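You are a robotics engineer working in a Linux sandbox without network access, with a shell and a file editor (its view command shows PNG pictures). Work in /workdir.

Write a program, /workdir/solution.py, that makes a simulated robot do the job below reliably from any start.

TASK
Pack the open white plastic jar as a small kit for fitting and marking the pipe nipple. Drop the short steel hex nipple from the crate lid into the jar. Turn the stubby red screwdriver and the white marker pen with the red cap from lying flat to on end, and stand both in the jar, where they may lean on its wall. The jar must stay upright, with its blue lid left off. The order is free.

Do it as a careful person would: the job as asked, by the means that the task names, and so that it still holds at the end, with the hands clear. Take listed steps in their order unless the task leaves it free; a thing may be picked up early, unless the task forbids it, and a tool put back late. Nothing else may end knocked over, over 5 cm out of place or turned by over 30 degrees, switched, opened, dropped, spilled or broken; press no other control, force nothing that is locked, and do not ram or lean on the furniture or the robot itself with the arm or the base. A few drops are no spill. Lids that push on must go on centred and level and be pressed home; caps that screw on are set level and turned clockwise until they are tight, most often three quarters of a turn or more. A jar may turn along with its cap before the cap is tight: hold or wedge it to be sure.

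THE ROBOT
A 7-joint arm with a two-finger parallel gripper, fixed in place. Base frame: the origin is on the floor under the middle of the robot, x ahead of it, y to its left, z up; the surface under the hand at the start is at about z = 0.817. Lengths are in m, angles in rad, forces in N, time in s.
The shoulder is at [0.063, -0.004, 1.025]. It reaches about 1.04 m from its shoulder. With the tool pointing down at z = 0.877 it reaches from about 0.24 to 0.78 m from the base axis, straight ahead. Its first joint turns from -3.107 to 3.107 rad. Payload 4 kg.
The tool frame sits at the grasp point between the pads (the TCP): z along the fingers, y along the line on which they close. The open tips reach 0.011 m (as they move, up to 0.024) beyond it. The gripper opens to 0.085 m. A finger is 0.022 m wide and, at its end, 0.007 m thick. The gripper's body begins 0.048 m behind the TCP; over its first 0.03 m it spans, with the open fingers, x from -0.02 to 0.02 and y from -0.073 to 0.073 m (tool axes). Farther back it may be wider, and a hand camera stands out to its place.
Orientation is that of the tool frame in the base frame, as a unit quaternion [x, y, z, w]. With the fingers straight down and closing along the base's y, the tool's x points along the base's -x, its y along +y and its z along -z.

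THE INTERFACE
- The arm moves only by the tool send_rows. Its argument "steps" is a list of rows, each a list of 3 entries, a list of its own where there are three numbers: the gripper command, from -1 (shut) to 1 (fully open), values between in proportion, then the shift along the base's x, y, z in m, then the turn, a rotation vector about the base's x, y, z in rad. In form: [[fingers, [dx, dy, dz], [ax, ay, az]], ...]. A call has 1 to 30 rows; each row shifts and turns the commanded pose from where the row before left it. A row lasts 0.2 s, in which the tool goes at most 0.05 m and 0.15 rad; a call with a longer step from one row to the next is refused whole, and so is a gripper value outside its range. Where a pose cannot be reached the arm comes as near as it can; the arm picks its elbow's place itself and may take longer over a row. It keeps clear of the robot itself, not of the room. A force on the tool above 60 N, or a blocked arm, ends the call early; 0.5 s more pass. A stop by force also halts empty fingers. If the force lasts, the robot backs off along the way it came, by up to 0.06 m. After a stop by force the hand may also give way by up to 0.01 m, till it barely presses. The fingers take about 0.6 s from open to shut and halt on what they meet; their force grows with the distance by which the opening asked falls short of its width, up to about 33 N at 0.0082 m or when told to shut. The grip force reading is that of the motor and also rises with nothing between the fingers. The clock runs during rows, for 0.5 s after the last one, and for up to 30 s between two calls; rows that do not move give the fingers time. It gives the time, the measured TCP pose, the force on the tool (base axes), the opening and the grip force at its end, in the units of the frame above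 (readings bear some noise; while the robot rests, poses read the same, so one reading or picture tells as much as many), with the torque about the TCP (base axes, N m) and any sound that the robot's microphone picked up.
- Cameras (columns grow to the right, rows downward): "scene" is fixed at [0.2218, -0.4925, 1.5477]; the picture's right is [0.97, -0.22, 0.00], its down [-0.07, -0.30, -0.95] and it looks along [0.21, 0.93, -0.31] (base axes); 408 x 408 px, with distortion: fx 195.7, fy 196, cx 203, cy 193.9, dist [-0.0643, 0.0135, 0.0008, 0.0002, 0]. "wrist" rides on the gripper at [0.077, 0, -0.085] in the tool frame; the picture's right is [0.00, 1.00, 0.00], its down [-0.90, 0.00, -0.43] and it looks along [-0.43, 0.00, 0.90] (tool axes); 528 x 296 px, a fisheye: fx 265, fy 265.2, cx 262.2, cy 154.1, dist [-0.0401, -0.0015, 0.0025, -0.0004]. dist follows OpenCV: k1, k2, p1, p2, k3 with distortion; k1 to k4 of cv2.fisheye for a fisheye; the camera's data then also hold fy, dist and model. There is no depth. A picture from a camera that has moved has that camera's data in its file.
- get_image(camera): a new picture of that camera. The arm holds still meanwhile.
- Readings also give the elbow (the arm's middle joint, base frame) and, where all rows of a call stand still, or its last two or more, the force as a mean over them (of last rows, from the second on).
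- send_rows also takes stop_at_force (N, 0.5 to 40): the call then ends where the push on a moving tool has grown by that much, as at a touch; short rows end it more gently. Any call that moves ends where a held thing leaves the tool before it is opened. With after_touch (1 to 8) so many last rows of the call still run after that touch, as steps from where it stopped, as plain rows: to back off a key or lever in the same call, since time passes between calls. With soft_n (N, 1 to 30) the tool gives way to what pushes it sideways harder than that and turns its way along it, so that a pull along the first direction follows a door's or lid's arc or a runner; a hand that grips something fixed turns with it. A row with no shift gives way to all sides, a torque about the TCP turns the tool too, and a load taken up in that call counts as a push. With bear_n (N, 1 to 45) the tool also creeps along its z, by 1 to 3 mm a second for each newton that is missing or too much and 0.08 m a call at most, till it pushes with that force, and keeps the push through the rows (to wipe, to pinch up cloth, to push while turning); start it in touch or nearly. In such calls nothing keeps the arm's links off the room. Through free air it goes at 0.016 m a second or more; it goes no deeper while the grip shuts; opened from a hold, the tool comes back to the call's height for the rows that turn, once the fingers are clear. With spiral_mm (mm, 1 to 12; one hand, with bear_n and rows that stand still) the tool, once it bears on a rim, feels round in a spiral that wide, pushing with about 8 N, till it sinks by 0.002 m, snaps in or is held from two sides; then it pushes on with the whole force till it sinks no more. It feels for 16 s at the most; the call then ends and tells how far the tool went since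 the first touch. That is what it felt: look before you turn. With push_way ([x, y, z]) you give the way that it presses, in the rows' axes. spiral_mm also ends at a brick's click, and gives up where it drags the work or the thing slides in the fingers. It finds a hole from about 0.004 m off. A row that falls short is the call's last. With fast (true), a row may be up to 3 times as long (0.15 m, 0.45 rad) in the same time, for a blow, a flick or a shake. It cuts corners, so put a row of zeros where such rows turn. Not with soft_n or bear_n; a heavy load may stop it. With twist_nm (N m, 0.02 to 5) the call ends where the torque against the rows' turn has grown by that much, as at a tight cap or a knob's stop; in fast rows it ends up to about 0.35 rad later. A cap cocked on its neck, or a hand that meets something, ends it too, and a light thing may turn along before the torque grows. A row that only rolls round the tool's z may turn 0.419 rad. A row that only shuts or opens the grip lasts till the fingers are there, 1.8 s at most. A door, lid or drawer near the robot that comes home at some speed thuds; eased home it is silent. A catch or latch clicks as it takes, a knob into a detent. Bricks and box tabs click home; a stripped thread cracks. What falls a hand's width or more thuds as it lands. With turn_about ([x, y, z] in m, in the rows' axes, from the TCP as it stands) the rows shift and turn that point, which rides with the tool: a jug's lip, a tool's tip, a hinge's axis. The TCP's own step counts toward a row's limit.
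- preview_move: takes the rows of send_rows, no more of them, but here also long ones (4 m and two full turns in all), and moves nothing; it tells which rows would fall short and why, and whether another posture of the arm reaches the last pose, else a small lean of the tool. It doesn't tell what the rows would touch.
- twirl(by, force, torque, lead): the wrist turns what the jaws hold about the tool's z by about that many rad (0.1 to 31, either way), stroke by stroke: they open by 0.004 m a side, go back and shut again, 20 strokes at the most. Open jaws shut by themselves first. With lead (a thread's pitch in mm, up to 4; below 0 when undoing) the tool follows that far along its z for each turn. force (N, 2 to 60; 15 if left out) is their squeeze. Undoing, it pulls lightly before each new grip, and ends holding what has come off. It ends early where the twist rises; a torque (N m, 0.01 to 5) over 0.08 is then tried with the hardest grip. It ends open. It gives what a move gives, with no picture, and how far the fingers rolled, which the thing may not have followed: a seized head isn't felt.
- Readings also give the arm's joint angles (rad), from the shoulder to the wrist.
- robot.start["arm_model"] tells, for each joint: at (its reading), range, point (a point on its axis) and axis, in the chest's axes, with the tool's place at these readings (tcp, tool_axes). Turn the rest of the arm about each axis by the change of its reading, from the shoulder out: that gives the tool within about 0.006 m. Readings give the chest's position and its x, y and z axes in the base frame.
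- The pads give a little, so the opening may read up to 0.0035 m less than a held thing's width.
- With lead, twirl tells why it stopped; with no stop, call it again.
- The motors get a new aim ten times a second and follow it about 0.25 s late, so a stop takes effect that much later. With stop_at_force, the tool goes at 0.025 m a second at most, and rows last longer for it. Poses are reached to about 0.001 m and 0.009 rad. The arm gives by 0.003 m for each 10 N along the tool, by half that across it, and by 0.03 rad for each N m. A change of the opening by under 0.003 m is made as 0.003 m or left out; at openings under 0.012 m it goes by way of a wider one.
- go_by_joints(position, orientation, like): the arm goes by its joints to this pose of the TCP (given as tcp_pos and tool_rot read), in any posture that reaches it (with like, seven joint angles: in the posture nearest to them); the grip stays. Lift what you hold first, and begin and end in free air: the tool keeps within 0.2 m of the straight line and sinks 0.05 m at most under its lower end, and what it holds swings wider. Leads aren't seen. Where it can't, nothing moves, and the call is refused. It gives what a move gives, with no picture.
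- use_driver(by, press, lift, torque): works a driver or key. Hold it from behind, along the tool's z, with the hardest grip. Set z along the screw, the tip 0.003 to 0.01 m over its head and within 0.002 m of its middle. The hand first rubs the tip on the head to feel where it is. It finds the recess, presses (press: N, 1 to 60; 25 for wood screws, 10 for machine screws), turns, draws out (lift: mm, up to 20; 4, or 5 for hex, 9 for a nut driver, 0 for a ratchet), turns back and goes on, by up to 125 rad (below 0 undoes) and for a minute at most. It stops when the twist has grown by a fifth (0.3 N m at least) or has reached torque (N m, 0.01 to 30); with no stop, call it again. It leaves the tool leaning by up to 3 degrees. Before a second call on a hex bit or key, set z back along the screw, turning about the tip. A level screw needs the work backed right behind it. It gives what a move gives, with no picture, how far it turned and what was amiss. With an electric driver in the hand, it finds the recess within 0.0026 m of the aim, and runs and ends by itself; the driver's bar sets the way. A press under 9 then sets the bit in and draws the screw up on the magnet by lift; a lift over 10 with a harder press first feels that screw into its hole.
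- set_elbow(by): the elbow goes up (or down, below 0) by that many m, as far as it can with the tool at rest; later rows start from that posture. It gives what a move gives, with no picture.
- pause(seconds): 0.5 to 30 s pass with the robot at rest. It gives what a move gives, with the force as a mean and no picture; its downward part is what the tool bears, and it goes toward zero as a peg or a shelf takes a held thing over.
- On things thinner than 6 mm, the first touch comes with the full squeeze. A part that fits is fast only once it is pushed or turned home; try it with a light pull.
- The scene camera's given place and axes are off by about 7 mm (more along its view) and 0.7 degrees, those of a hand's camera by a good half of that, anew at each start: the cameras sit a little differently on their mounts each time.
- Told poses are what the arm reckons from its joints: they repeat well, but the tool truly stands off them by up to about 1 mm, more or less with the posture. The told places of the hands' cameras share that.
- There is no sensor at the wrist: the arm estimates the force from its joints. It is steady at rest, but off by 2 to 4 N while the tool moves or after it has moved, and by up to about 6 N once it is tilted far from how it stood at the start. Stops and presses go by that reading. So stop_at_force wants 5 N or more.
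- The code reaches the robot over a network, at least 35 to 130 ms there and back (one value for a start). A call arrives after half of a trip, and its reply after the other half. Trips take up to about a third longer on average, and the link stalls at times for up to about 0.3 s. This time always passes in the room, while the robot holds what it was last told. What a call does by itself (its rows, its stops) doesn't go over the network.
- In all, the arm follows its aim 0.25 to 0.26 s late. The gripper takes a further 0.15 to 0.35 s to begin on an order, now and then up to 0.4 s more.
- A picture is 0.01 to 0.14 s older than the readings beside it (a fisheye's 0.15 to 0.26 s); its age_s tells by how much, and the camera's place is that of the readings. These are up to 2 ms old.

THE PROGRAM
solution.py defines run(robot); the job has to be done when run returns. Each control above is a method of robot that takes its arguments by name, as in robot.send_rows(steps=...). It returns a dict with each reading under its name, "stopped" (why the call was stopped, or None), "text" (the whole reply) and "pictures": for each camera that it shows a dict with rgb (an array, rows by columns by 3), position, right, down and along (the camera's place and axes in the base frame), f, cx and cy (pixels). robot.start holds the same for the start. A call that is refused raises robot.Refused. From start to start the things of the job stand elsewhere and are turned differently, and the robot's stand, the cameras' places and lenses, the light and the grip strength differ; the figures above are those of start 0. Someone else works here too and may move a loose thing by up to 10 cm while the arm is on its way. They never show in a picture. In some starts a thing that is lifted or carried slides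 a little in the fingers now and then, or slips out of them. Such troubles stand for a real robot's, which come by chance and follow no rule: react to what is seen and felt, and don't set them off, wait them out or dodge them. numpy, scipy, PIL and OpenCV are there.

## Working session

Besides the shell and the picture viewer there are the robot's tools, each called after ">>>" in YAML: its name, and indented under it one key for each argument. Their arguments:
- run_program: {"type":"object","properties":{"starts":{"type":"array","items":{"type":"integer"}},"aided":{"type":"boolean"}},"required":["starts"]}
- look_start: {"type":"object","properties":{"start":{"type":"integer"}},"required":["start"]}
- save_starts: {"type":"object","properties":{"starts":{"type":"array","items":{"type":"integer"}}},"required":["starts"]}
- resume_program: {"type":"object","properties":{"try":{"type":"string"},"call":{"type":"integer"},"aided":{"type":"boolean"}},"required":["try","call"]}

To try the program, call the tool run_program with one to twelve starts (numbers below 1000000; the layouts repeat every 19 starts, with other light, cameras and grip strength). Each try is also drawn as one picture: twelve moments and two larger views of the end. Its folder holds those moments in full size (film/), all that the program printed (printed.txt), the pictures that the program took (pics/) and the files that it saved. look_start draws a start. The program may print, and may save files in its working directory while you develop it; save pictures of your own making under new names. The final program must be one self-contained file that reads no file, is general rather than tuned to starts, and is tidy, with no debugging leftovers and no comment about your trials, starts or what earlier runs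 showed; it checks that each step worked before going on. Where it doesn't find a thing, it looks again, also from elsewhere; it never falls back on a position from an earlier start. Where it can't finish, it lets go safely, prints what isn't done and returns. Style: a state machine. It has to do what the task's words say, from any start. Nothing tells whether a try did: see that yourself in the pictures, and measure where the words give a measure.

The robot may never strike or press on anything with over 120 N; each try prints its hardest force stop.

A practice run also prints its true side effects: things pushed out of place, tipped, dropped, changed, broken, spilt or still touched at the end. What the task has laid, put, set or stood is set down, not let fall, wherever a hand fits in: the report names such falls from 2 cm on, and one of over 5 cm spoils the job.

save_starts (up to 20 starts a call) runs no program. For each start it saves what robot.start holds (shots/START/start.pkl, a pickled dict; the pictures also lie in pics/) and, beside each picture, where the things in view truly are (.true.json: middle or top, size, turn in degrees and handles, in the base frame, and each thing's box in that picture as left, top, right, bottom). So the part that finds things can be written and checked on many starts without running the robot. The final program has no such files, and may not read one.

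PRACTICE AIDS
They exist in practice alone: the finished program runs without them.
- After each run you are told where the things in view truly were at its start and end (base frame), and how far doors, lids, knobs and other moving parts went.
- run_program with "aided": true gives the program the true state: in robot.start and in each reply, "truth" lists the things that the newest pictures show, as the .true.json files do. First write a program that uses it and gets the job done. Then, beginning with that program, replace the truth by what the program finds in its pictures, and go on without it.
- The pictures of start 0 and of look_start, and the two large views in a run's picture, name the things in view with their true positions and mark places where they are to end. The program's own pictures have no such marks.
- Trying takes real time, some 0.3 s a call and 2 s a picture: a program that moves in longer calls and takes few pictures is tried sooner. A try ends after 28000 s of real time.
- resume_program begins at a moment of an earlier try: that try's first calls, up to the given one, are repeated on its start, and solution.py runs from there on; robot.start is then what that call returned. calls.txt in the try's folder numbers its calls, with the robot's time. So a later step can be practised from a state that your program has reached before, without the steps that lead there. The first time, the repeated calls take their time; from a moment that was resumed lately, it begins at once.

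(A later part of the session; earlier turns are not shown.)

```bash
cd /workdir && cat src/a_head.py src/b_arm.py src/e_job.py
```

```text
"""Pack the open jar: drop the hex nipple in, then stand the screwdriver and the marker in it.

A rod (screwdriver, marker) is gripped near one end with the hand slanted along it, so that
pitching the hand by a right angle brings it on end.  A rod that lies badly for that is first
turned on the bench.  Things are found with the wrist camera, and every step is checked.
"""
import copy
from collections import namedtuple

import cv2
import numpy as np
from scipy.optimize import least_squares
from scipy.spatial.transform import Rotation

rad = np.radians
UP = np.array([0.0, 0.0, 1.0])

BENCH = 0.817                   # height of the plank that the jar stands on
LID = BENCH - 0.017             # height of the crate lid between the planks
JAR_RIM = BENCH + 0.088
JAR_FLOOR = BENCH + 0.004
JAR_BORE, JAR_LIP, JAR_RADIUS = 0.039, 0.041, 0.044


# ------------------------------------------------------------------ things

def unit(v):
    return v / (np.linalg.norm(v, axis=-1, keepdims=True) + 1e-12)


def level(angle):
    return np.array([np.cos(angle), np.sin(angle), 0.0])


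def heading(v):
    return np.arctan2(v[1], v[0])


def ring(count):
    return np.array([level(a) for a in np.linspace(0, 2 * np.pi, count, endpoint=False)])


HOOP = ring(20)


class Shape:
    """A body of revolution, from (station in mm, radius in mm, colour from there on).

    `width` is its width in the grip.  Lying, its middle is `rest` high and its axis rises by `slope`.
    """

    def __init__(self, name, outline, width, rest, slope=0.0):
        self.name, self.width, self.rest, self.slope = name, width, rest, slope
        stations, radii, colours = zip(*outline)
        self.half = stations[-1] / 2000
        self.stations, self.radii = np.divide(stations, 1000) - self.half, np.divide(radii, 1000)
        self.colours = np.array(colours[:-1])

    def radius(self, s):
        return np.interp(s, self.stations, self.radii)

    def lying(self, place, angle, ground=BENCH):
        axis = np.cos(self.slope) * level(angle) + np.sin(self.slope) * UP
        return Thing(self, np.append(place[:2], ground + self.rest), axis)


STEEL, RED, BLACK, WHITE = range(4)
NIPPLE = Shape("nipple", [(0, 9, STEEL), (15, 9.5, STEEL), (15.1, 12, STEEL), (21.9, 12, STEEL), (22, 9.5, STEEL),
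                          (37, 9, None)], 0.024, 0.0105)
SCREWDRIVER = Shape("screwdriver", [(0, 0.5, STEEL), (4, 3, STEEL), (43.8, 3, RED), (43.9, 11.2, RED), (47, 13, RED),
                                    (54.7, 11.8, BLACK), (61, 14.8, BLACK), (68, 16.5, BLACK), (78, 17.5, BLACK),
                                    (86.3, 16.5, RED), (90.5, 13.3, RED), (93.5, 5, RED), (95, 0, None)],
                    0.036, 0.0135, rad(6.5))
MARKER = Shape("marker", [(0, 7, RED), (12, 7.5, WHITE), (12.1, 8.6, WHITE), (52, 8.6, WHITE), (93, 8.6, RED),
                          (93.1, 9, RED), (115, 9, RED), (137, 8, None)], 0.020, 0.009)
RODS = (SCREWDRIVER, MARKER)
JAR = Shape("jar", [(0, 44, WHITE), (44, 44, WHITE), (88, 42, None)], 0.088, 0.044)


class Thing(namedtuple("Thing", "shape centre axis")):
    """A shape at a place; the axis runs from tip to butt, or from tail to cap."""

    def at(self, s):
        return self.centre + np.multiply.outer(s, self.axis)

    def balls(self):
        """Centres and radii of balls that fill it."""
        s = np.linspace(-self.shape.half, self.shape.half, int(self.shape.half / 0.003))
        r = self.shape.radius(s)
        inner = self.shape.half - 0.6 * r
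        return self.at(np.clip(s, -inner, inner)), r

    def hoops(self):
        """Points round it at each station."""
        side = unit(np.cross(UP + 1e-6, self.axis))
        ways = HOOP[:, :2] @ np.array([side, np.cross(self.axis, side)])
        return self.at(self.shape.stations)[:, None] + self.shape.radii[:, None, None] * ways

    def lowest(self):
        return np.min(self.at(self.shape.stations)[:, 2] - self.shape.radii * np.hypot(*self.axis[:2]))

    def highest(self):
        return np.max(self.at(self.shape.stations)[:, 2] + self.shape.radii * np.hypot(*self.axis[:2]))

    def foot(self):
        return self.at(-np.sign(self.axis[2]) * self.shape.half)

    def lean(self):
        return np.arccos(min(1.0, abs(self.axis[2])))

    def in_tool(self, pose):
        return Thing(self.shape, (self.centre - pose.p) @ pose.R, self.axis @ pose.R)

    def in_base(self, pose):
        return Thing(self.shape, pose.p + pose.R @ self.centre, pose.R @ self.axis)


# ------------------------------------------------------------------ the arm

class Pose(namedtuple("Pose", "p yaw tilt bank", defaults=[0.0])):
    """A TCP pose.  The camera faces `yaw`; `tilt` swings the fingers that way and `bank` to the left of it."""

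    @property
    def R(self):
        ahead, s, c = level(self.yaw), np.sin(self.tilt), np.cos(self.tilt)
        up = np.cos(self.bank) * UP - np.sin(self.bank) * level(self.yaw + np.pi / 2)
        return np.column_stack([-c * ahead - s * up, np.cross(up, ahead), s * ahead - c * up])

    def shifted(self, by):
        return self._replace(p=self.p + by)


def finger_reach(opening):
    """How far the finger tips lie beyond the TCP."""
    return np.sqrt(0.0572 ** 2 - (opening / 2 - 0.005) ** 2) - 0.0322


def hand_points(opening):
    """Points on the hull of fingers, palm, wrist and camera, in the tool frame."""
    tip, y = finger_reach(opening), opening / 2
    sections = np.array([(tip, 0.011, y, y + 0.007), (tip - 0.010, 0.011, y, y + 0.007),
                         (tip - 0.012, 0.011, y, y + 0.0135), (tip - 0.037, 0.011, y, y + 0.0135),
                         (tip - 0.040, 0.019, y, y + 0.016), (tip - 0.045, 0.019, y, y + 0.034),
                         (-0.048, 0.020, 0, min(y + 0.05, 0.073)), (-0.080, 0.030, 0, 0.073)])[::-1]
    points = []
    for z in np.concatenate([np.arange(tip, tip - 0.05, -0.003), np.arange(tip - 0.05, -0.08, -0.007)]):
        x, near, far = (np.interp(z, sections[:, 0], sections[:, k]) for k in (1, 2, 3))
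        points += [(a, side * b, z) for a in (-x, 0, x) for b in np.linspace(near, far, 4) for side in (1, -1)]
    wrist = [0.047 * HOOP - z * UP for z in np.arange(0.09, 0.31, 0.015)]
    camera = [r * HOOP + (x, 0, z) for x, z, r in ((0.075, -0.068, 0.022), (0.08, -0.085, 0.027),
                                                   (0.08, -0.11, 0.027), (0.05, -0.16, 0.04))]
    return np.vstack([points, *wrist, *camera])


class Arm:
    """Moves the tool, and knows which poses the joints allow."""

    def __init__(self, robot):
        self.robot, self.reading, self.grip_command = robot, robot.start, 1.0
        model = robot.start["arm_model"]
        joints = np.array(model["point"])
        self.shoulder = np.array(robot.start["chest position"]) + (*joints[0, :2], joints[1, 2])
        self.links = np.linalg.norm(np.diff([*joints[1::2], model["tcp"]], axis=0), axis=1)
        self.limits = np.array(model["range"])

    @property
    def p(self):
        return np.array(self.reading["tcp_pos"])

    @property
    def R(self):
        return Rotation.from_quat(self.reading["tool_rot"]).as_matrix()

    @property
    def opening(self):
        return self.reading["grip_width"]

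    @property
    def pose(self):
        R = self.R
        yaw = heading(R[:, 1]) - np.pi / 2
        return Pose(self.p, yaw, np.arctan2(R[:, 2] @ level(yaw), -R[2, 2]))

    def polar(self, point):
        """Bearing and distance of a point from the arm's first axis."""
        offset = point[:2] - self.shoulder[:2]
        return heading(offset), np.linalg.norm(offset)

    def joints(self, pose):
        """Joint angles with the elbow straight up, or None out of reach."""
        upper, fore, hand = self.links
        R = pose.R
        wrist = pose.p - hand * R[:, 2] - self.shoulder
        bend = (wrist @ wrist - upper ** 2 - fore ** 2) / (2 * upper * fore)
        if abs(bend) > 1:
            return None
        turn, elbow = heading(wrist), np.arccos(bend)
        lift = np.arctan2(np.hypot(*wrist[:2]), wrist[2]) - np.arctan2(fore * np.sin(elbow), upper + fore * bend)
        forearm = Pose(None, turn, np.pi - lift - elbow).R
        W = forearm.T @ R
        return np.array([turn, lift, 0, elbow, -heading(W[:, 2]), np.arccos(W[2, 2]), np.arctan2(W[2, 1], W[2, 0])])

    def slack(self, *poses):
        """The least room (rad) that any joint has left, to its end or to a stretched elbow or wrist."""
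        least = np.inf
        for pose in poses:
            q = self.joints(pose)
            if q is None:
                return -1.0
            least = min(least, np.min(q - self.limits[:, 0]), np.min(self.limits[:, 1] - q), q[3] - 0.2, q[5] - 0.2)
        return least

    def sweep(self, a, b):
        """Poses from a to b round the arm's first axis, never rolling the wrist through its stop."""
        def spread(pose):
            bearing, distance = self.polar(pose.p)
            return np.array([bearing, distance, pose.p[2], (pose.yaw - bearing) % (2 * np.pi), pose.tilt])
        start, end = spread(a), spread(b)
        change = end - start
        way = np.linalg.norm([change[0] * max(start[1], end[1]), change[1], change[2]])
        count = int(max(way / 0.03, np.hypot(change[0] + change[3], change[4]) / 0.11)) + 1
        return [Pose(np.append(self.shoulder[:2] + distance * level(bearing)[:2], z), bearing + roll, tilt)
                for bearing, distance, z, roll, tilt in np.linspace(start, end, count + 1)]

    def follow(self, poses, step=0.04, turn=0.14, **options):
        """Go through the poses in straight pieces; tells whether the last one was reached unstopped."""
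        rows, p, R = [], self.p, self.R
        for pose in poses:
            shift, spin = pose.p - p, Rotation.from_matrix(pose.R @ R.T).as_rotvec()
            count = int(max(np.linalg.norm(shift) / step, np.linalg.norm(spin) / turn)) + 1
            rows += [[self.grip_command, (shift / count).tolist(), (spin / count).tolist()]] * count
            p, R = pose.p, pose.R
        if not options:
            rows.append([self.grip_command, [0, 0, 0], [0, 0, 0]])
        for first in range(0, len(rows), 30):
            self.reading = self.robot.send_rows(steps=rows[first:first + 30], **options)
            if self.reading["stopped"]:
                return False
        return self.is_at(poses[-1])

    def lower(self, pose, force=6):
        """Go down to the pose or to a touch; an early stop counts only when it comes again at once."""
        for _ in range(5):
            height = self.p[2]
            self.follow([pose], stop_at_force=force)
            if self.p[2] < pose.p[2] + 0.007 or self.p[2] > height - 0.0015 or self.opening < 0.003:
                break

    def is_at(self, pose):
        return np.linalg.norm(self.p - pose.p) < 0.004 and Rotation.from_matrix(pose.R @ self.R.T).magnitude() < 0.03

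    def swing(self, pose):
        """Go by the joints, in free air, into the posture with the elbow up."""
        if pose is None or self.slack(pose) < 0:
            return False
        try:
            self.reading = self.robot.go_by_joints(position=pose.p.tolist(), like=self.joints(pose).tolist(),
                                                   orientation=Rotation.from_matrix(pose.R).as_quat().tolist())
        except self.robot.Refused:
            return False
        return self.is_at(pose)

    def grip(self, opening):
        """Set the fingers' opening; 0 is the full squeeze."""
        self.grip_command = float(np.clip(opening / 0.0425 - 1, -1, 1))
        self.reading = self.robot.send_rows(steps=[[self.grip_command, [0, 0, 0], [0, 0, 0]]])


# ------------------------------------------------------------------ the job

class Job:
    """The state machine: each state is a method that returns the next one, or None at the end."""

    ORDER = (NIPPLE, SCREWDRIVER, MARKER)
    TRIES = 9                   # for each thing
    MAX_LEAN = rad(38)
    CALIBRATION_VIEWS = ((0.19, 85, -25, (0.11, -0.03)), (0.19, 85, 0, (-0.07, -0.02)), (0.17, 0, -15, (0, 0.02)),
                         (0.19, -85, -25, (-0.11, -0.03)), (0.21, -85, -45, (0.07, -0.04)))

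    def __init__(self, robot):
        self.arm, self.world = Arm(robot), World()
        self.planner, self.eyes = Planner(self.arm, self.world), Eyes(robot, self.arm, self.world)
        self.lookouts = [point for distance, step in ((0.35, 32), (0.55, 25), (0.38, 22))
                         for point in self.fan(self.arm.p, distance, step)]
        self.tries = dict.fromkeys(self.ORDER, 0)
        self.packed = set()
        self.shape = self.grip = self.lay = self.load = self.entry = self.release = None
        self.views, self.approaches = [], 0
        self.missed = False         # the look from the hovering hand did not find the thing
        self.lies_still = False     # and yet it was found in the same place again
        self.failed_grips, self.blocked_feet, self.fell_at = [], [], []

    # -- moves

    def travel(self, pose):
        """Go over everything to the pose.  Where the arm's posture stands in the way, change it high up."""
        arm, planner = self.arm, self.planner
        height = self.world.ceiling(self.load and self.shape)
        if abs(arm.reading["joint angles"][2]) > (1.2 if self.load else 0.6):       # the elbow has crept sideways
            arm.follow([planner.raised(arm.pose, height + 0.06, self.load)])
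            arm.swing(arm.pose)
        for _ in range(3):
            route = planner.route(arm.pose, pose, height, self.load)
            if route and arm.follow(route):
                return True
            if self.load and not self.holding():
                break
            arm.follow([planner.raised(arm.pose, height + 0.06, self.load)])
            if not arm.swing(planner.raised(pose, height + 0.06, self.load)):
                arm.swing(planner.view_pose(arm.shoulder + 0.45 * level(arm.polar(pose.p)[0]), BENCH + 0.42))
        return False

    def fan(self, point, distance, step):
        """Points on an arc round the arm, from the point's bearing outward to both sides."""
        bearing = self.arm.polar(point)[0]
        return [self.arm.shoulder + distance * level(bearing + rad(step) * k) for k in (0, -1, 1, -2, 2, -3, 3)]

    def look_at(self, pose):
        """The view from that pose, or none if the arm cannot get there."""
        if pose and self.travel(self.planner.raised(pose, self.world.ceiling() + 0.02)):
            return [self.eyes.look()]
        return []

    def look_from(self, point, height=0.3):
        return self.look_at(self.planner.view_pose(point, BENCH + height))

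    def look_round(self, point, height):
        """Three views from above, a little way off to three sides."""
        bearing = self.arm.polar(point)[0]
        return [view for side in rad([70, 180, -70])
                for view in self.look_from(point + 0.045 * level(bearing + side), height)]

    def jar_moved(self, views):
        """Look for the jar in these views; tells whether it stands elsewhere than it did."""
        before = self.world.jar
        self.eyes.follow_jar(views, self.load)
        return np.linalg.norm(self.world.jar - before) > 0.008

    def holding(self):
        return self.grip.width - 0.007 < self.arm.opening < self.grip.width + 0.005

    def in_mouth(self):
        """Whether the jar is still under the hand.  After two more looks at it from above, it is taken to be."""
        return self.approaches > 2 or self.eyes.sees_mouth(self.eyes.look())

    def let_go(self):
        """Open a little and draw the fingers back along their length."""
        self.arm.grip(self.arm.opening + 0.007)
        self.load = None
        pose = self.arm.pose
        self.arm.follow([pose.shifted(0.01 * UP - 0.05 * pose.R[:, 2])], step=0.012)

    # -- states

    def begin(self):
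        """Go into the posture that the planning assumes."""
        self.arm.swing(self.planner.view_pose(self.lookouts[0], BENCH + 0.38))
        return self.survey

    def survey(self):
        """Look for the jar from the next lookout, and make sure of it from straight above."""
        if not self.lookouts:
            print("The jar was not found.")
            return self.finish
        self.views = self.look_from(self.lookouts.pop(0), 0.38)
        for guess in [spot for view in self.views for spot in self.eyes.spot_jar(view, view.origin, 0.33, 0.6)]:
            for view in self.look_from(guess, 0.33):
                self.views.append(view)
                for self.world.jar in self.eyes.spot_jar(view, guess, 0.11, 0.8):
                    return self.calibrate
        return self.survey

    def calibrate(self):
        """Look at the jar's rim from several sides to learn how the camera really sits on the hand."""
        views = self.views[-1:]
        for distance, roll, tilt, aside in self.CALIBRATION_VIEWS:
            pose = self.planner.aimed_pose(self.world.jar, distance, rad(roll), rad(tilt), aside)
            if self.arm.slack(self.planner.raised(pose, self.world.ceiling() + 0.02)) > 0.05:
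                views += self.look_at(pose)
        if not self.eyes.calibrate(views):
            return self.survey
        for view in self.views:
            self.eyes.note_rods(view)
        return self.choose

    def choose(self):
        """Take up the first thing that is not in the jar yet."""
        self.load = None
        for shape in self.ORDER:
            if shape not in self.packed and self.tries[shape] < self.TRIES:
                if shape is not self.shape:
                    self.failed_grips, self.blocked_feet, self.fell_at = [], [], []
                self.shape = shape
                self.tries[shape] += 1
                return self.locate
        return self.finish

    def locate(self):
        """Find the thing where it was last seen or, failing that, anywhere on the bench."""
        shape, world = self.shape, self.world
        self.arm.grip(0.085)
        known = world.things.pop(shape, None)
        near, far = self.fan(world.jar, 0.4, 30), self.fan(world.jar, 0.66, 25)
        for point in ([known.centre] if known else self.fell_at) + (far + near if shape is NIPPLE else near + far):
            for view in self.look_from(point):
                self.eyes.follow_jar([view])
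                self.eyes.note_rods(view)
                for guess in self.eyes.guesses(view, shape):
                    self.views = self.look_round(guess.centre, 0.28)
                    thing = self.eyes.measure(self.views, guess)
                    if thing:
                        self.lies_still = known and np.linalg.norm(thing.centre - known.centre) < 0.005 and self.missed
                        world.things[shape], self.missed = thing, False
                        return self.plan
        world.things.pop(shape, None)
        self.tries[shape] += 3
        return self.inspect

    def plan(self):
        """Choose a grip that packs the thing or, if there is none, one that lays it better."""
        thing, planner = self.world.things[self.shape], self.planner
        self.lay = None
        packing = sorted((g for g in packing_grips(self.shape) if g not in self.failed_grips),
                         key=lambda g: sum(g.width == failed.width for failed in self.failed_grips))
        turning = [g for g in turning_grips(self.shape) if g not in self.failed_grips and self.shape is not NIPPLE]
        is_bare = self.eyes.bare_test(self.views, thing)
        for gap, slack in ((0.008, 0.12), (0.002, 0.06), (-0.006, 0.06)):
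            self.grip = planner.choose_grip(thing, packing, gap, slack)
            if self.grip:
                return self.pick
            for grip in turning:
                if planner.choose_grip(thing, [grip], gap, slack):
                    self.grip = grip
                    self.lay = planner.choose_lay(thing, grip, is_bare)
                    if self.lay:
                        return self.pick
        self.failed_grips = []
        self.tries[self.shape] += 2
        return self.choose

    def pick(self):
        """Hover, make sure that the thing still lies there, grip it and lift it."""
        arm, grip, thing = self.arm, self.grip, self.world.things[self.shape]
        arm.grip(grip.opening)
        hover = grip_pose(thing, grip).shifted(0.06 * UP)
        if not self.travel(self.planner.raised(hover, self.world.ceiling())):
            self.failed_grips.append(grip)
            return self.choose
        for height in (None, 0.045):
            if height:
                arm.follow([grip_pose(thing, grip).shifted(height * UP)])
            view = self.eyes.look()
            seen = self.eyes.confirm(view, thing)
            self.missed = not (seen or self.lies_still)
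            if self.jar_moved([view]) or self.missed:
                return self.choose
            thing = seen or thing
        self.world.things[self.shape] = thing
        self.approaches = 0
        pose = grip_pose(thing, grip)
        arm.follow([pose.shifted(0.035 * UP)])
        arm.lower(pose)
        if arm.p[2] < pose.p[2] + 0.004:
            arm.grip(0)
            if self.holding():
                self.load = thing.in_tool(arm.pose)
                self.load = self.load._replace(centre=self.load.centre * (1, 0, 1))
                arm.follow([arm.pose.shifted(0.025 * UP)], step=0.015)
                return self.turn if self.lay else self.carry
            arm.grip(grip.opening)
        self.failed_grips.append(grip)
        arm.follow([arm.pose.shifted(0.05 * UP)])
        return self.choose

    def lost(self):
        """The thing has left the fingers: look for it from where it fell."""
        print(f"The {self.shape.name} slipped out of the fingers.")
        self.world.things.pop(self.shape, None)
        self.fell_at = [self.arm.p]
        return self.inspect

    def turn(self):
        """Lay the rod down with its new heading."""
        arm, world, load = self.arm, self.world, self.load
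        end = grip_pose(self.lay, self.grip)
        above = end.shifted(0.025 * UP)
        route = self.planner.route(arm.pose, above, max(BENCH, world.things[self.shape].lowest()) + 0.02, load)
        if route and all(min(world.gap(self.planner.hull(p, arm.opening), ignore=self.shape),
                             world.gap(*load.in_base(p).balls(), ignore=self.shape)) > 0.004 for p in route[2:]):
            arrived = self.holding() and arm.follow(route)
        else:
            arrived = self.holding() and self.travel(above)
        if not self.holding():
            return self.lost
        if not arrived:
            self.failed_grips.append(self.grip)
        return self.set_down

    def set_down(self):
        """Lower the thing till it touches the bench, and let go."""
        arm = self.arm
        arm.lower(arm.pose.shifted((LID - 0.005 - self.load.in_base(arm.pose).lowest()) * UP))
        self.world.things[self.shape] = self.load.in_base(arm.pose)
        arm.grip(self.grip.opening)
        self.load = None
        arm.follow([arm.pose.shifted(0.05 * UP)], step=0.02)
        return self.choose

    def aim(self):
        """Choose how to go into the jar and where to let go, for the load as it now sits in the fingers."""
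        if self.shape is NIPPLE:
            poses = [self.planner.choose_drop(self.load, self.arm.opening + 0.006, self.arm.pose)] * 2
        else:
            poses = self.planner.choose_stand(self.load, self.arm.pose, self.blocked_feet)
        self.entry, self.release = poses or (None, None)
        return poses is not None

    def carry(self):
        """Bring the thing beside the jar, look at both, then bring it over the jar and look again."""
        world, height = self.world, self.world.ceiling(self.shape)
        self.approaches += 1
        if not self.holding():
            return self.lost
        if self.approaches > 6 or not self.aim():
            return self.put_back
        yaw = self.release.yaw
        aside = level(yaw + np.pi / 2) * np.copysign(0.07, np.sin(self.arm.polar(world.jar)[0] - yaw))
        for goal in (Pose(world.jar + aside + 0.04 * level(yaw), yaw, 0.0), None):
            arrived = self.travel(self.planner.raised(goal or self.release, height + (0.04 if goal else 0), self.load))
            if not self.holding():
                return self.lost
            if not arrived:
                return self.put_back
            view, before = self.eyes.look(), world.jar
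            self.load = self.eyes.in_hand(view, self.load)
            if not self.eyes.follow_jar([view], self.load) and goal:
                return self.seek_jar
            if np.linalg.norm(world.jar - before) > 0.008:
                return self.carry
            if not self.aim():
                return self.put_back
        return self.drop if self.shape is NIPPLE else self.stand

    def seek_jar(self):
        """Look for the jar from higher up and from more than one side, with the thing in the hand."""
        jar, yaw = self.world.jar, self.release.yaw
        for way in 0.08 * ring(3):
            pose = self.planner.raised(Pose(jar + way + 0.04 * level(yaw), yaw, 0.0), JAR_RIM + 0.12, self.load)
            if self.travel(pose) and self.eyes.follow_jar([self.eyes.look()], self.load):
                return self.carry
        return self.put_back if self.holding() else self.lost

    def put_back(self):
        """Take the thing back to where it lay."""
        self.failed_grips.append(self.grip)
        self.travel(grip_pose(self.world.things[self.shape], self.grip).shifted(0.03 * UP))
        return self.set_down if self.holding() else self.lost

    def drop(self):
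        """Reach into the jar and let the nipple go."""
        arm = self.arm
        arm.follow([self.planner.raised(self.release, JAR_RIM + 0.008, self.load)])
        arm.lower(self.release)
        if not self.holding():
            return self.lost
        if not self.in_mouth():
            return self.carry
        self.world.things[NIPPLE] = self.load.in_base(arm.pose)
        self.let_go()
        return self.inspect

    def stand(self):
        """Lower the rod till it touches the jar's floor, bring its foot into place, and let go."""
        arm, entry, release = self.arm, self.entry, self.release
        above = [self.planner.raised(pose, self.world.ceiling(self.shape), self.load) for pose in (release, entry)]
        if not (self.travel(above[0]) and arm.follow(above[1:])):
            return self.put_back if self.holding() else self.lost
        arm.lower(entry.shifted(-0.004 * UP))
        if not self.holding():
            return self.lost
        short = (arm.p[2] - entry.p[2]) * UP
        blocked = short[2] > 0.008
        if blocked:
            self.blocked_feet.append((self.load.in_base(entry).foot() - self.world.jar)[:2])
        if blocked or not self.in_mouth():
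            arm.follow(above[::-1], step=0.02)
            return self.carry
        if np.linalg.norm(entry.R - release.R) > 0.02:
            arm.follow([pose.shifted(short + 0.003 * UP) for pose in (entry, release)], step=0.002, turn=0.02)
            arm.follow([release.shifted(short)], step=0.002)
        self.world.things[self.shape] = self.load.in_base(arm.pose)
        self.let_go()
        return self.inspect

    def inspect(self):
        """Look into the jar and note what is packed."""
        self.load = None
        self.arm.follow([self.planner.raised(self.arm.pose, self.world.ceiling())])
        self.arm.grip(0.085)
        views = self.look_round(self.world.jar, 0.3)
        if self.jar_moved(views):
            views = self.look_round(self.world.jar, 0.3)
        if views:
            self.eyes.look_inside(views, self.packed | {self.shape})
        self.packed = {shape for shape, thing in self.world.things.items()
                       if self.world.in_jar(thing) and (shape is NIPPLE or thing.lean() < self.MAX_LEAN)}
        for shape, thing in self.world.things.items():
            if self.world.in_jar(thing) and shape not in self.packed:
                self.tries[shape] = self.TRIES
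        return self.choose

    def finish(self):
        """Take the hand clear."""
        self.arm.follow([self.planner.raised(self.arm.pose, self.world.ceiling() + 0.08)])

    def report(self):
        undone = [shape.name for shape in self.ORDER if shape not in self.packed]
        print("Not packed: " + ", ".join(undone) + "." if undone else "All three things are in the jar.")


def run(robot):
    job = Job(robot)
    state, refusals = job.begin, 0
    while state and refusals < 4:
        try:
            state = state()
        except robot.Refused as refusal:
            print(f"The robot refused a call: {refusal}")
            state, refusals = job.put_back if job.load else job.finish, refusals + 1
    job.report()
```

```bash
cd /workdir && cat src/c_eyes.py src/d_plan.py
```

```text
# ------------------------------------------------------------------ keeping track

class Eyes:
    """Takes pictures and keeps the world up to date with what they show."""

    def __init__(self, robot, arm, world):
        self.robot, self.arm, self.world = robot, arm, world
        self.camera = Camera()

    def look(self):
        picture = self.robot.get_image(camera="wrist")["pictures"]["wrist"]
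        return View(picture, self.arm.pose, self.arm.opening, self.camera)

    def without_jar(self, view):
        """The view with the jar and what stands in it blanked out."""
        return view.behind([Thing(JAR, self.world.jar - JAR.half * UP, UP), *self.world.contents()])

    def spot_jar(self, view, near, reach, least):
        """The middle of a rim of which at least that share shows, before the camera is known well."""
        rim = find_rim(view, near, reach, free_size=True)
        return [rim.centre] if rim and rim.share > least else []

    def calibrate(self, views):
        """Fit the camera to these views of the jar; tells whether they all show one rim."""
        self.camera.error[:] = 0
        rims = [find_rim(view, self.world.jar, 0.025, free_size=True) for view in views]
        pairs = [(view, rim) for view, rim in zip(views, rims) if rim and rim.share > 0.5]
        if len(pairs) >= 4:
            self.world.jar, misfit = fit_camera(*zip(*pairs), self.world.jar)
            if misfit < 0.0008:
                learn_colours(views, self.world.jar)
                return True
        self.camera.error[:] = 0
        return False

    def follow_jar(self, views, load=None):
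        """Find the jar's rim where it was or, failing that, round about; tells whether it was seen."""
        world = self.world
        views = [view.behind([load.in_base(view.pose)] if load else []) for view in views]
        for reach in (0.012, 0.13):
            rims = [rim for rim in (find_rim(view, world.jar, reach) for view in views) if rim and rim.share > 0.6]
            if 2 * len(rims) > len(views):
                world.move_jar(np.median([rim.centre for rim in rims], axis=0))
                return True
        return False

    def sees_mouth(self, view):
        """Whether a view from just over the jar shows its lit wall meeting its shaded mouth where it should."""
        jar = self.world.jar
        ways = np.array([level(heading(view.origin - jar) + angle) for angle in rad(np.arange(-50, 51, 5))])
        wall, mouth = view.tones(jar + np.array([JAR_RADIUS * ways - 0.007 * UP, 0.032 * ways + 0.003 * UP]))[0]
        return np.percentile(wall - mouth, 35) > 0.3

    def note_rods(self, view):
        """Note the rods that this view shows lying about."""
        world, view = self.world, self.without_jar(view)
        for shape in set(RODS) - {thing.shape for thing in world.contents()}:
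            for score, rod in find_rods(view, shape)[:1]:
                if score > 0.65:
                    world.things[shape] = rod

    def guesses(self, view, shape):
        """Poses at which the view may show the thing, the likeliest first."""
        view = self.without_jar(view)
        if shape is NIPPLE:
            finds = find_nipples([view], view.origin, 0.25, (LID, BENCH))
        else:
            finds = find_rods(view, shape)
        guesses = []
        for score, thing in finds:
            if score > 0.45 and all(np.linalg.norm(thing.centre - guess.centre) > 0.02 for guess in guesses):
                guesses.append(thing)
        return guesses[:3]

    def measure(self, views, guess):
        """The thing's pose from several views of it, or None if they do not bear the guess out."""
        views = [self.without_jar(view) for view in views]
        if guess.shape is NIPPLE:
            finds = find_nipples(views, guess.centre, 0.03, (LID, BENCH))
            return finds[0][1] if finds and finds[0][0] > 0.48 else None
        finds = [find for view in views for find in find_rods(view, guess.shape)
                 if np.linalg.norm(find[1].centre - guess.centre) < 0.06]
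        score, rod = max(finds, key=lambda find: find[0], default=(0, None))
        if score < 0.6:
            return None
        patches = patches_of(views, rod, 0.025)
        rod = fit_rod(patches, rod, free_moves(rod, 0.01, 0.15))[0]
        for ground in (BENCH, LID):
            flat = guess.shape.lying(rod.centre, heading(rod.axis), ground)
            if abs(flat.centre[2] - rod.centre[2]) < 0.006 and flat.axis @ rod.axis > np.cos(rad(10)):
                rod = fit_rod(patches, flat, level_moves(flat, 0.01, 0.15))[0]
                break
        return rod if red_match(patches, rod) > 0.6 else None

    def confirm(self, view, thing):
        """The thing's pose, set right by a view from close by, or None if it no longer lies there."""
        view = self.without_jar(view)
        if thing.shape is NIPPLE:
            grid = level_grid(thing.centre + (STRIPE - NIPPLE.rest) * UP, 0.034, 0.001)
            near = np.linalg.norm((grid - thing.centre)[..., :2], axis=2) < 0.007
            match = stripe_match(view, grid, [heading(thing.axis)])[0] * near
            return thing if match.max() > 0.4 else None
        patches = patches_of([view], thing)
        rod = fit_rod(patches, thing, level_moves(thing, 0.004, 0.08))[0]
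        return rod if red_match(patches, rod) > 0.55 and np.linalg.norm(rod.centre - thing.centre) < 0.008 else None

    def in_hand(self, view, load):
        """How the held rod (tool frame) sits now: it may have slid between the pads, or pivoted on them."""
        if load.shape is NIPPLE:
            return load
        pose, fits = view.pose, []
        pads = (finger_reach(view.opening) - 0.012) * UP
        for pivot in rad([0, -15, 15]):
            turn = Rotation.from_rotvec([0, pivot, 0]).as_matrix()
            rod = Thing(load.shape, pads + turn @ (load.centre - pads), turn @ load.axis).in_base(pose)
            hinge, arm = pose.R[:, 1], rod.centre - pose.p - pose.R @ pads
            moves = [(*(0.006 * rod.axis), 0, 0, 0), (*(0.002 * np.cross(hinge, rod.axis)), 0, 0, 0),
                     (*(0.12 * np.cross(hinge, arm)), *(0.12 * np.cross(hinge, rod.axis))),
                     (*(0.0005 * hinge), 0, 0, 0), (*(0.015 * (arm @ rod.axis) * hinge), *(0.015 * hinge))]
            fits.append(fit_rod(patches_of([view], load.in_base(pose), 0.03), rod, moves))
        return min(fits, key=lambda fit: fit[1])[0].in_tool(pose)

    def bare_test(self, views, thing):
        """A function that tells whether a laid thing would have a margin of bare plank all round it."""
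        step, half = 0.004, 0.32
        grid = level_grid(np.append(thing.centre[:2], BENCH), half, step)
        votes = np.zeros(grid.shape[:2])
        for view in views:
            seen = view.sample(self.without_jar(view).behind([thing]).free, grid) > 0.99
            light, cool, pink = view.tones(grid)
            glare = 0.05 * np.clip((light - np.log(200)) / 0.15, 0, 1)
            votes += seen * np.where((np.abs(cool - self.camera.plank) < 0.065 + glare) & (pink < 0.11), 1, -0.9)
        own = np.linalg.norm((grid[..., None, :] - thing.balls()[0])[..., :2], axis=3).min(axis=2) < 0.035
        bare = cv2.medianBlur(((votes > 0) | (votes == 0) & own).astype(np.uint8), 5)
        room = step * cv2.distanceTransform(np.pad(bare, 1), cv2.DIST_L2, 5)[1:-1, 1:-1]

        def is_bare(laid, margin):
            centres, radii = laid.balls()
            columns, rows = np.clip(np.rint((centres - grid[0, 0])[:, :2] / step).astype(int), 0, len(room) - 1).T
            return np.all(room[rows, columns] > margin + radii)
        return is_bare

    def look_inside(self, views, shapes):
        """Find these things in the jar.  A rod that is not there is forgotten; the nipple may lie hidden."""
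        world = self.world
        patches = [Patch(view, np.vstack([world.jar + 0.05 * HOOP + z * UP for z in (-0.06, 0, 0.06)]), 0.01)
                   for view in views]
        rods = {shape: thing for shape, thing in world.things.items() if shape in RODS}
        for shape in (shape for shape in RODS if shape in shapes):
            expected = rods.pop(shape, None)
            rod = find_rod_in_jar(patches, shape, world.jar, list(rods.values()), expected)
            if red_match(patches, rod, list(rods.values())) > 0.6:
                rods[shape] = world.things[shape] = rod
            elif expected and world.in_jar(expected):
                del world.things[shape]
        if NIPPLE in shapes:
            standing = [rod for rod in rods.values() if world.in_jar(rod)]
            score, nipple = find_nipple_in_jar([view.behind(standing) for view in views], world.jar)
            if score > (0.2 if standing else 0.11):
                world.things[NIPPLE] = nipple
            elif not standing and NIPPLE in world.things and world.in_jar(world.things[NIPPLE]):
                del world.things[NIPPLE]

# ------------------------------------------------------------------ planning

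class World:
    """Where the jar and the things were last seen."""

    def __init__(self):
        self.jar = None             # middle of the rim
        self.things = {}

    def gap(self, points, radii=0.0, ignore=None):
        """The least distance from these points (or balls) to the jar's wall and to the things."""
        across = np.linalg.norm(points[:, :2] - self.jar[:2], axis=1)
        outside = np.maximum(JAR_BORE - across, across - JAR_RADIUS)
        above = points[:, 2] - JAR_RIM
        gaps = np.where(above > 0, np.hypot(np.maximum(outside, 0), above), outside)
        for shape, thing in self.things.items():
            if shape is not ignore:
                centres, sizes = thing.balls()
                near = np.linalg.norm(points - thing.centre, axis=1) < shape.half + 0.05
                distance = np.linalg.norm(points[near, None] - centres, axis=2) - sizes
                gaps[near] = np.minimum(gaps[near], distance.min(axis=1))
        return np.min(gaps - radii)

    def in_jar(self, thing):
        foot = thing.foot()
        return np.linalg.norm(foot[:2] - self.jar[:2]) < JAR_RADIUS and foot[2] < JAR_RIM - 0.03

    def contents(self):
        return [thing for thing in self.things.values() if self.in_jar(thing)]

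    def move_jar(self, place):
        """Note the jar's new place; what is in it goes along."""
        for thing in self.contents():
            self.things[thing.shape] = thing._replace(centre=thing.centre + place - self.jar)
        self.jar = place

    def ceiling(self, ignore=None):
        """The height above which the way is free."""
        return max([JAR_RIM] + [t.highest() for s, t in self.things.items() if s is not ignore]) + 0.02


Grip = namedtuple("Grip", "station turn tilt width opening")    # turn: the hand's yaw less the thing's heading


def grip_pose(thing, grip):
    """The pose whose pads lie across the thing at the grip's station, their corners just off the ground."""
    point = thing.at(grip.station)
    below = thing.shape.rest + grip.station * np.sin(thing.shape.slope) - 0.0012
    past = min((below - 0.011 * abs(np.sin(grip.tilt))) / np.cos(grip.tilt), 0.014)
    pose = Pose(point, heading(thing.axis) + grip.turn, grip.tilt)
    return pose.shifted((past - finger_reach(grip.width)) * pose.R[:, 2])


def upper_end(load):
    """The end (+1 or -1) of a rod, given in the tool frame, that is in the fingers and will be on top."""
    return -np.sign(load.axis[0] + load.axis[2])


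def standing_pose(load, yaw, foot, top):
    """The pose that holds the rod (tool frame) with its free end on `foot`, pointing at `top`."""
    end, way = upper_end(load), unit(top - foot)
    tilt = np.arctan2(-end * load.axis[0], -end * load.axis[2]) - np.arcsin(way @ level(yaw))
    pose = Pose(np.zeros(3), yaw, tilt, -np.arctan2(way @ level(yaw + np.pi / 2), way[2]))
    return pose.shifted(foot - pose.R @ load.at(-end * load.shape.half))


def packing_grips(shape):
    """Grips from which a thing can go straight into the jar, the best first."""
    if shape is NIPPLE:
        sides = [Grip(0, turn, rad(tilt), 0.024, 0.034) for tilt in (0, -15, 15, -30, 30, -42) for turn in (0, np.pi)]
        ends = [Grip(0, turn, rad(tilt), 0.037, 0.048) for tilt in (0, -15, 15, -30, 30, -42) for turn in rad([90, 270])]
        return sides + ends
    if shape is SCREWDRIVER:
        return [Grip(0.028, 0, rad(tilt), 0.036, 0.056) for tilt in (-52, -47, -56)]
    return [Grip(0.040 * end, turn, rad(tilt), 0.018, 0.038)
            for tilt in (-40, -34) for end, turn in ((-1, np.pi), (1, 0))]


def turning_grips(shape):
    """Grips for moving a rod on the bench, the best first."""
    stations = (0.020, 0.028, -0.015) if shape is SCREWDRIVER else (0, -0.02, 0.02, -0.045, 0.045)
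    return [Grip(s, turn, rad(tilt), 2 * shape.radius(s), 2 * shape.radius(s) + margin)
            for margin in (0.02, 0.01) for s in stations for tilt in (0, -15, 15, -30, 30, -45) for turn in (0, np.pi)]


class Planner:
    """Chooses grips, ways and release poses that the arm reaches and that touch nothing."""

    def __init__(self, arm, world):
        self.arm, self.world = arm, world
        self.hulls = {}

    def hull(self, pose, opening):
        key = round(opening, 3)
        if key not in self.hulls:
            self.hulls[key] = hand_points(key)
        return pose.p + self.hulls[key] @ pose.R.T

    def raised(self, pose, height, load=None):
        """The pose, lifted till hand and load (given in the tool frame) are above that height."""
        lowest = self.hull(pose, 0.03)[:, 2].min()
        if load:
            lowest = min(lowest, load.in_base(pose).lowest())
        return pose.shifted(max(0.0, height - lowest) * UP)

    def route(self, a, b, height, load=None):
        """Poses up from a, across above that height and down to b; None where the joints forbid it."""
        top_a, top_b = self.raised(a, height, load), self.raised(b, height, load)
        best, best_slack = None, 0.03
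        for tilt in (None, rad(-15), 0.0, rad(-30), rad(15)):
            stops = [top_a, top_b]
            if tilt is not None:
                stops[1:1] = [top_a._replace(tilt=tilt), top_b._replace(tilt=tilt)]
            poses = [self.raised(pose, height, load)
                     for start, end in zip(stops, stops[1:]) for pose in self.arm.sweep(start, end)]
            slack = self.arm.slack(*poses[1:], b)
            if slack > best_slack:
                best, best_slack = poses + [b], slack
            if slack > 0.12:
                break
        return best

    def view_pose(self, point, height):
        """A pose with the camera that high above the point, looking down as nearly as the arm can."""
        bearing = self.arm.polar(point)[0]
        for back in (0, 0.05, 0.1, 0.15, 0.2, -0.05, -0.1):
            for tilt in rad([-25, -35, -12, 0]):
                pose = Pose(np.zeros(3), bearing + np.pi, tilt)
                pose = pose.shifted((*point[:2], height) - pose.R @ CAMERA_MOUNT - back * level(bearing))
                if self.arm.slack(pose) > 0.1:
                    return pose
        return None

    def aimed_pose(self, point, distance, roll, tilt, aside):
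        """A pose that shows the point from that distance, `aside` (right, down) of the picture's middle."""
        pose = Pose(np.zeros(3), self.arm.polar(point)[0] + np.pi + roll, tilt)
        return pose.shifted(point - pose.R @ (CAMERA_MOUNT + CAMERA_AXES @ (*aside, distance)))

    def rate_grip(self, thing, grip):
        """Room for the hand (m) and for the joints (rad) on the way down to this grip."""
        pose = grip_pose(thing, grip)
        slack = self.arm.slack(pose, self.raised(pose, self.world.ceiling()))
        if slack <= 0:
            return -1.0, slack
        hull = self.hull(pose, grip.opening)
        if hull[(hull - pose.p) @ pose.R[:, 2] < -0.04, 2].min() < thing.lowest() + 0.012:
            return -1.0, slack
        return self.world.gap(hull, ignore=thing.shape), slack

    def choose_grip(self, thing, grips, gap=0.008, slack=0.12):
        for grip in grips:
            room = self.rate_grip(thing, grip)
            if room[0] > gap and room[1] > slack:
                return grip
        return None

    def choose_lay(self, thing, grip, is_bare):
        """A place and heading near by where the rod, held in that grip, can be laid for packing."""
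        shape = thing.shape
        held, start = thing.at(grip.station), grip_pose(thing, grip)
        load = thing.in_tool(start)
        options = []
        for distance in (0, 0.03, 0.06, 0.09, 0.12, 0.16):
            for way in np.linspace(0, 2 * np.pi, 12 if distance else 1, endpoint=False):
                spot = held + distance * level(way)
                bearing = self.arm.polar(spot)[0]
                for side in rad([90, -90, 110, -110, 130, -130, 70, -70]):
                    axis = level(bearing + side)
                    swing = np.arccos(np.clip(axis @ unit(thing.axis * (1, 1, 0)), -1, 1))
                    cost = distance + 0.01 * swing + 0.03 * abs(abs(side) - rad(100))
                    options.append((cost, shape.lying(spot - grip.station * axis, bearing + side)))
        for margin in (0.04, 0.02):
            for _, laid in sorted(options, key=lambda option: option[0]):
                if not is_bare(laid, margin) or self.world.gap(*laid.balls(), ignore=shape) < margin:
                    continue
                end = grip_pose(laid, grip)
                if (self.choose_grip(laid, [grip], 0.01) and self.choose_grip(laid, packing_grips(shape), 0.02, 0.2)
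                        and self.route(start, end, self.world.ceiling(), load)):
                    return laid
        return None

    def choose_foot(self, shape, end, avoid):
        """The place on the jar's floor, as near the middle as may be, where the rod has room to go down."""
        best, best_score = None, -np.inf
        for x in np.arange(-0.027, 0.0271, 0.0015):
            for y in np.arange(-0.027, 0.0271, 0.0015):
                off = np.hypot(x, y)
                foot = np.append(self.world.jar[:2] + (x, y), JAR_FLOOR)
                if off > 0.028 or any(np.linalg.norm((x, y) - spot) < 0.008 for spot in avoid):
                    continue
                way = unit(np.array([-x, -y, 0.075])) if shape is SCREWDRIVER else UP
                gap = self.world.gap(*Thing(shape, foot + shape.half * way, end * way).balls(), ignore=shape)
                score = 10 * min(gap, 0.006) - off
                if score > best_score:
                    best, best_score = foot, score
        return best

    def choose_stand(self, load, start, avoid):
        """Poses for going into the jar and for letting go of the rod (tool frame), or None.

        The marker stands on its flat end wherever there is room.  The screwdriver is safe from
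        skidding only with its tip in the middle: it goes in beside the nipple and edges it away.
        """
        world, shape = self.world, load.shape
        first = self.choose_foot(shape, upper_end(load), avoid)
        last, lean = (np.append(world.jar[:2], JAR_FLOOR), 0.007) if shape is SCREWDRIVER else (first, 0.0)
        height, options = world.ceiling(shape), []
        for yaw in rad(np.arange(0, 360, 10)):
            poses = [standing_pose(load, yaw, foot, last + 0.075 * UP + lean * level(yaw)) for foot in (first, last)]
            slack = self.arm.slack(*poses, *(self.raised(pose, height, load) for pose in poses))
            if slack > 0.06:
                gaps = [world.gap(self.hull(pose, shape.width + more), ignore=shape)
                        for pose, more in zip(poses, (0, 0.007))]
                roll = [(p.yaw - self.arm.polar(p.p)[0]) % (2 * np.pi) for p in (start, poses[1])]
                score = 150 * np.minimum(gaps, 0.005).sum() + 3 * min(slack, 0.4) - 0.15 * abs(roll[0] - roll[1])
                if min(gaps) > -0.003:
                    options.append((score, poses))
        for _, poses in sorted(options, key=lambda option: -option[0]):
            if self.route(start, self.raised(poses[1], height, load), height, load):
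                return poses
        return None

    def choose_drop(self, load, opening, start):
        """The pose that holds the nipple (tool frame) deep in the jar, to one side of its middle."""
        bearing = self.arm.polar(self.world.jar)[0]
        roll = np.clip((start.yaw - self.arm.polar(start.p)[0]) % (2 * np.pi), rad(60), rad(300))
        pose = Pose(self.world.jar + 0.04 * UP, bearing + roll, 0.0)
        pose = pose.shifted(0.006 * pose.R[:, 0])
        while pose.p[2] > JAR_FLOOR + 0.04:
            lower = pose.shifted(-0.002 * UP)
            if min(self.world.gap(self.hull(lower, opening), ignore=NIPPLE),
                   self.world.gap(*load.in_base(lower).balls(), ignore=NIPPLE)) < 0.003:
                break
            pose = lower
        return pose
```

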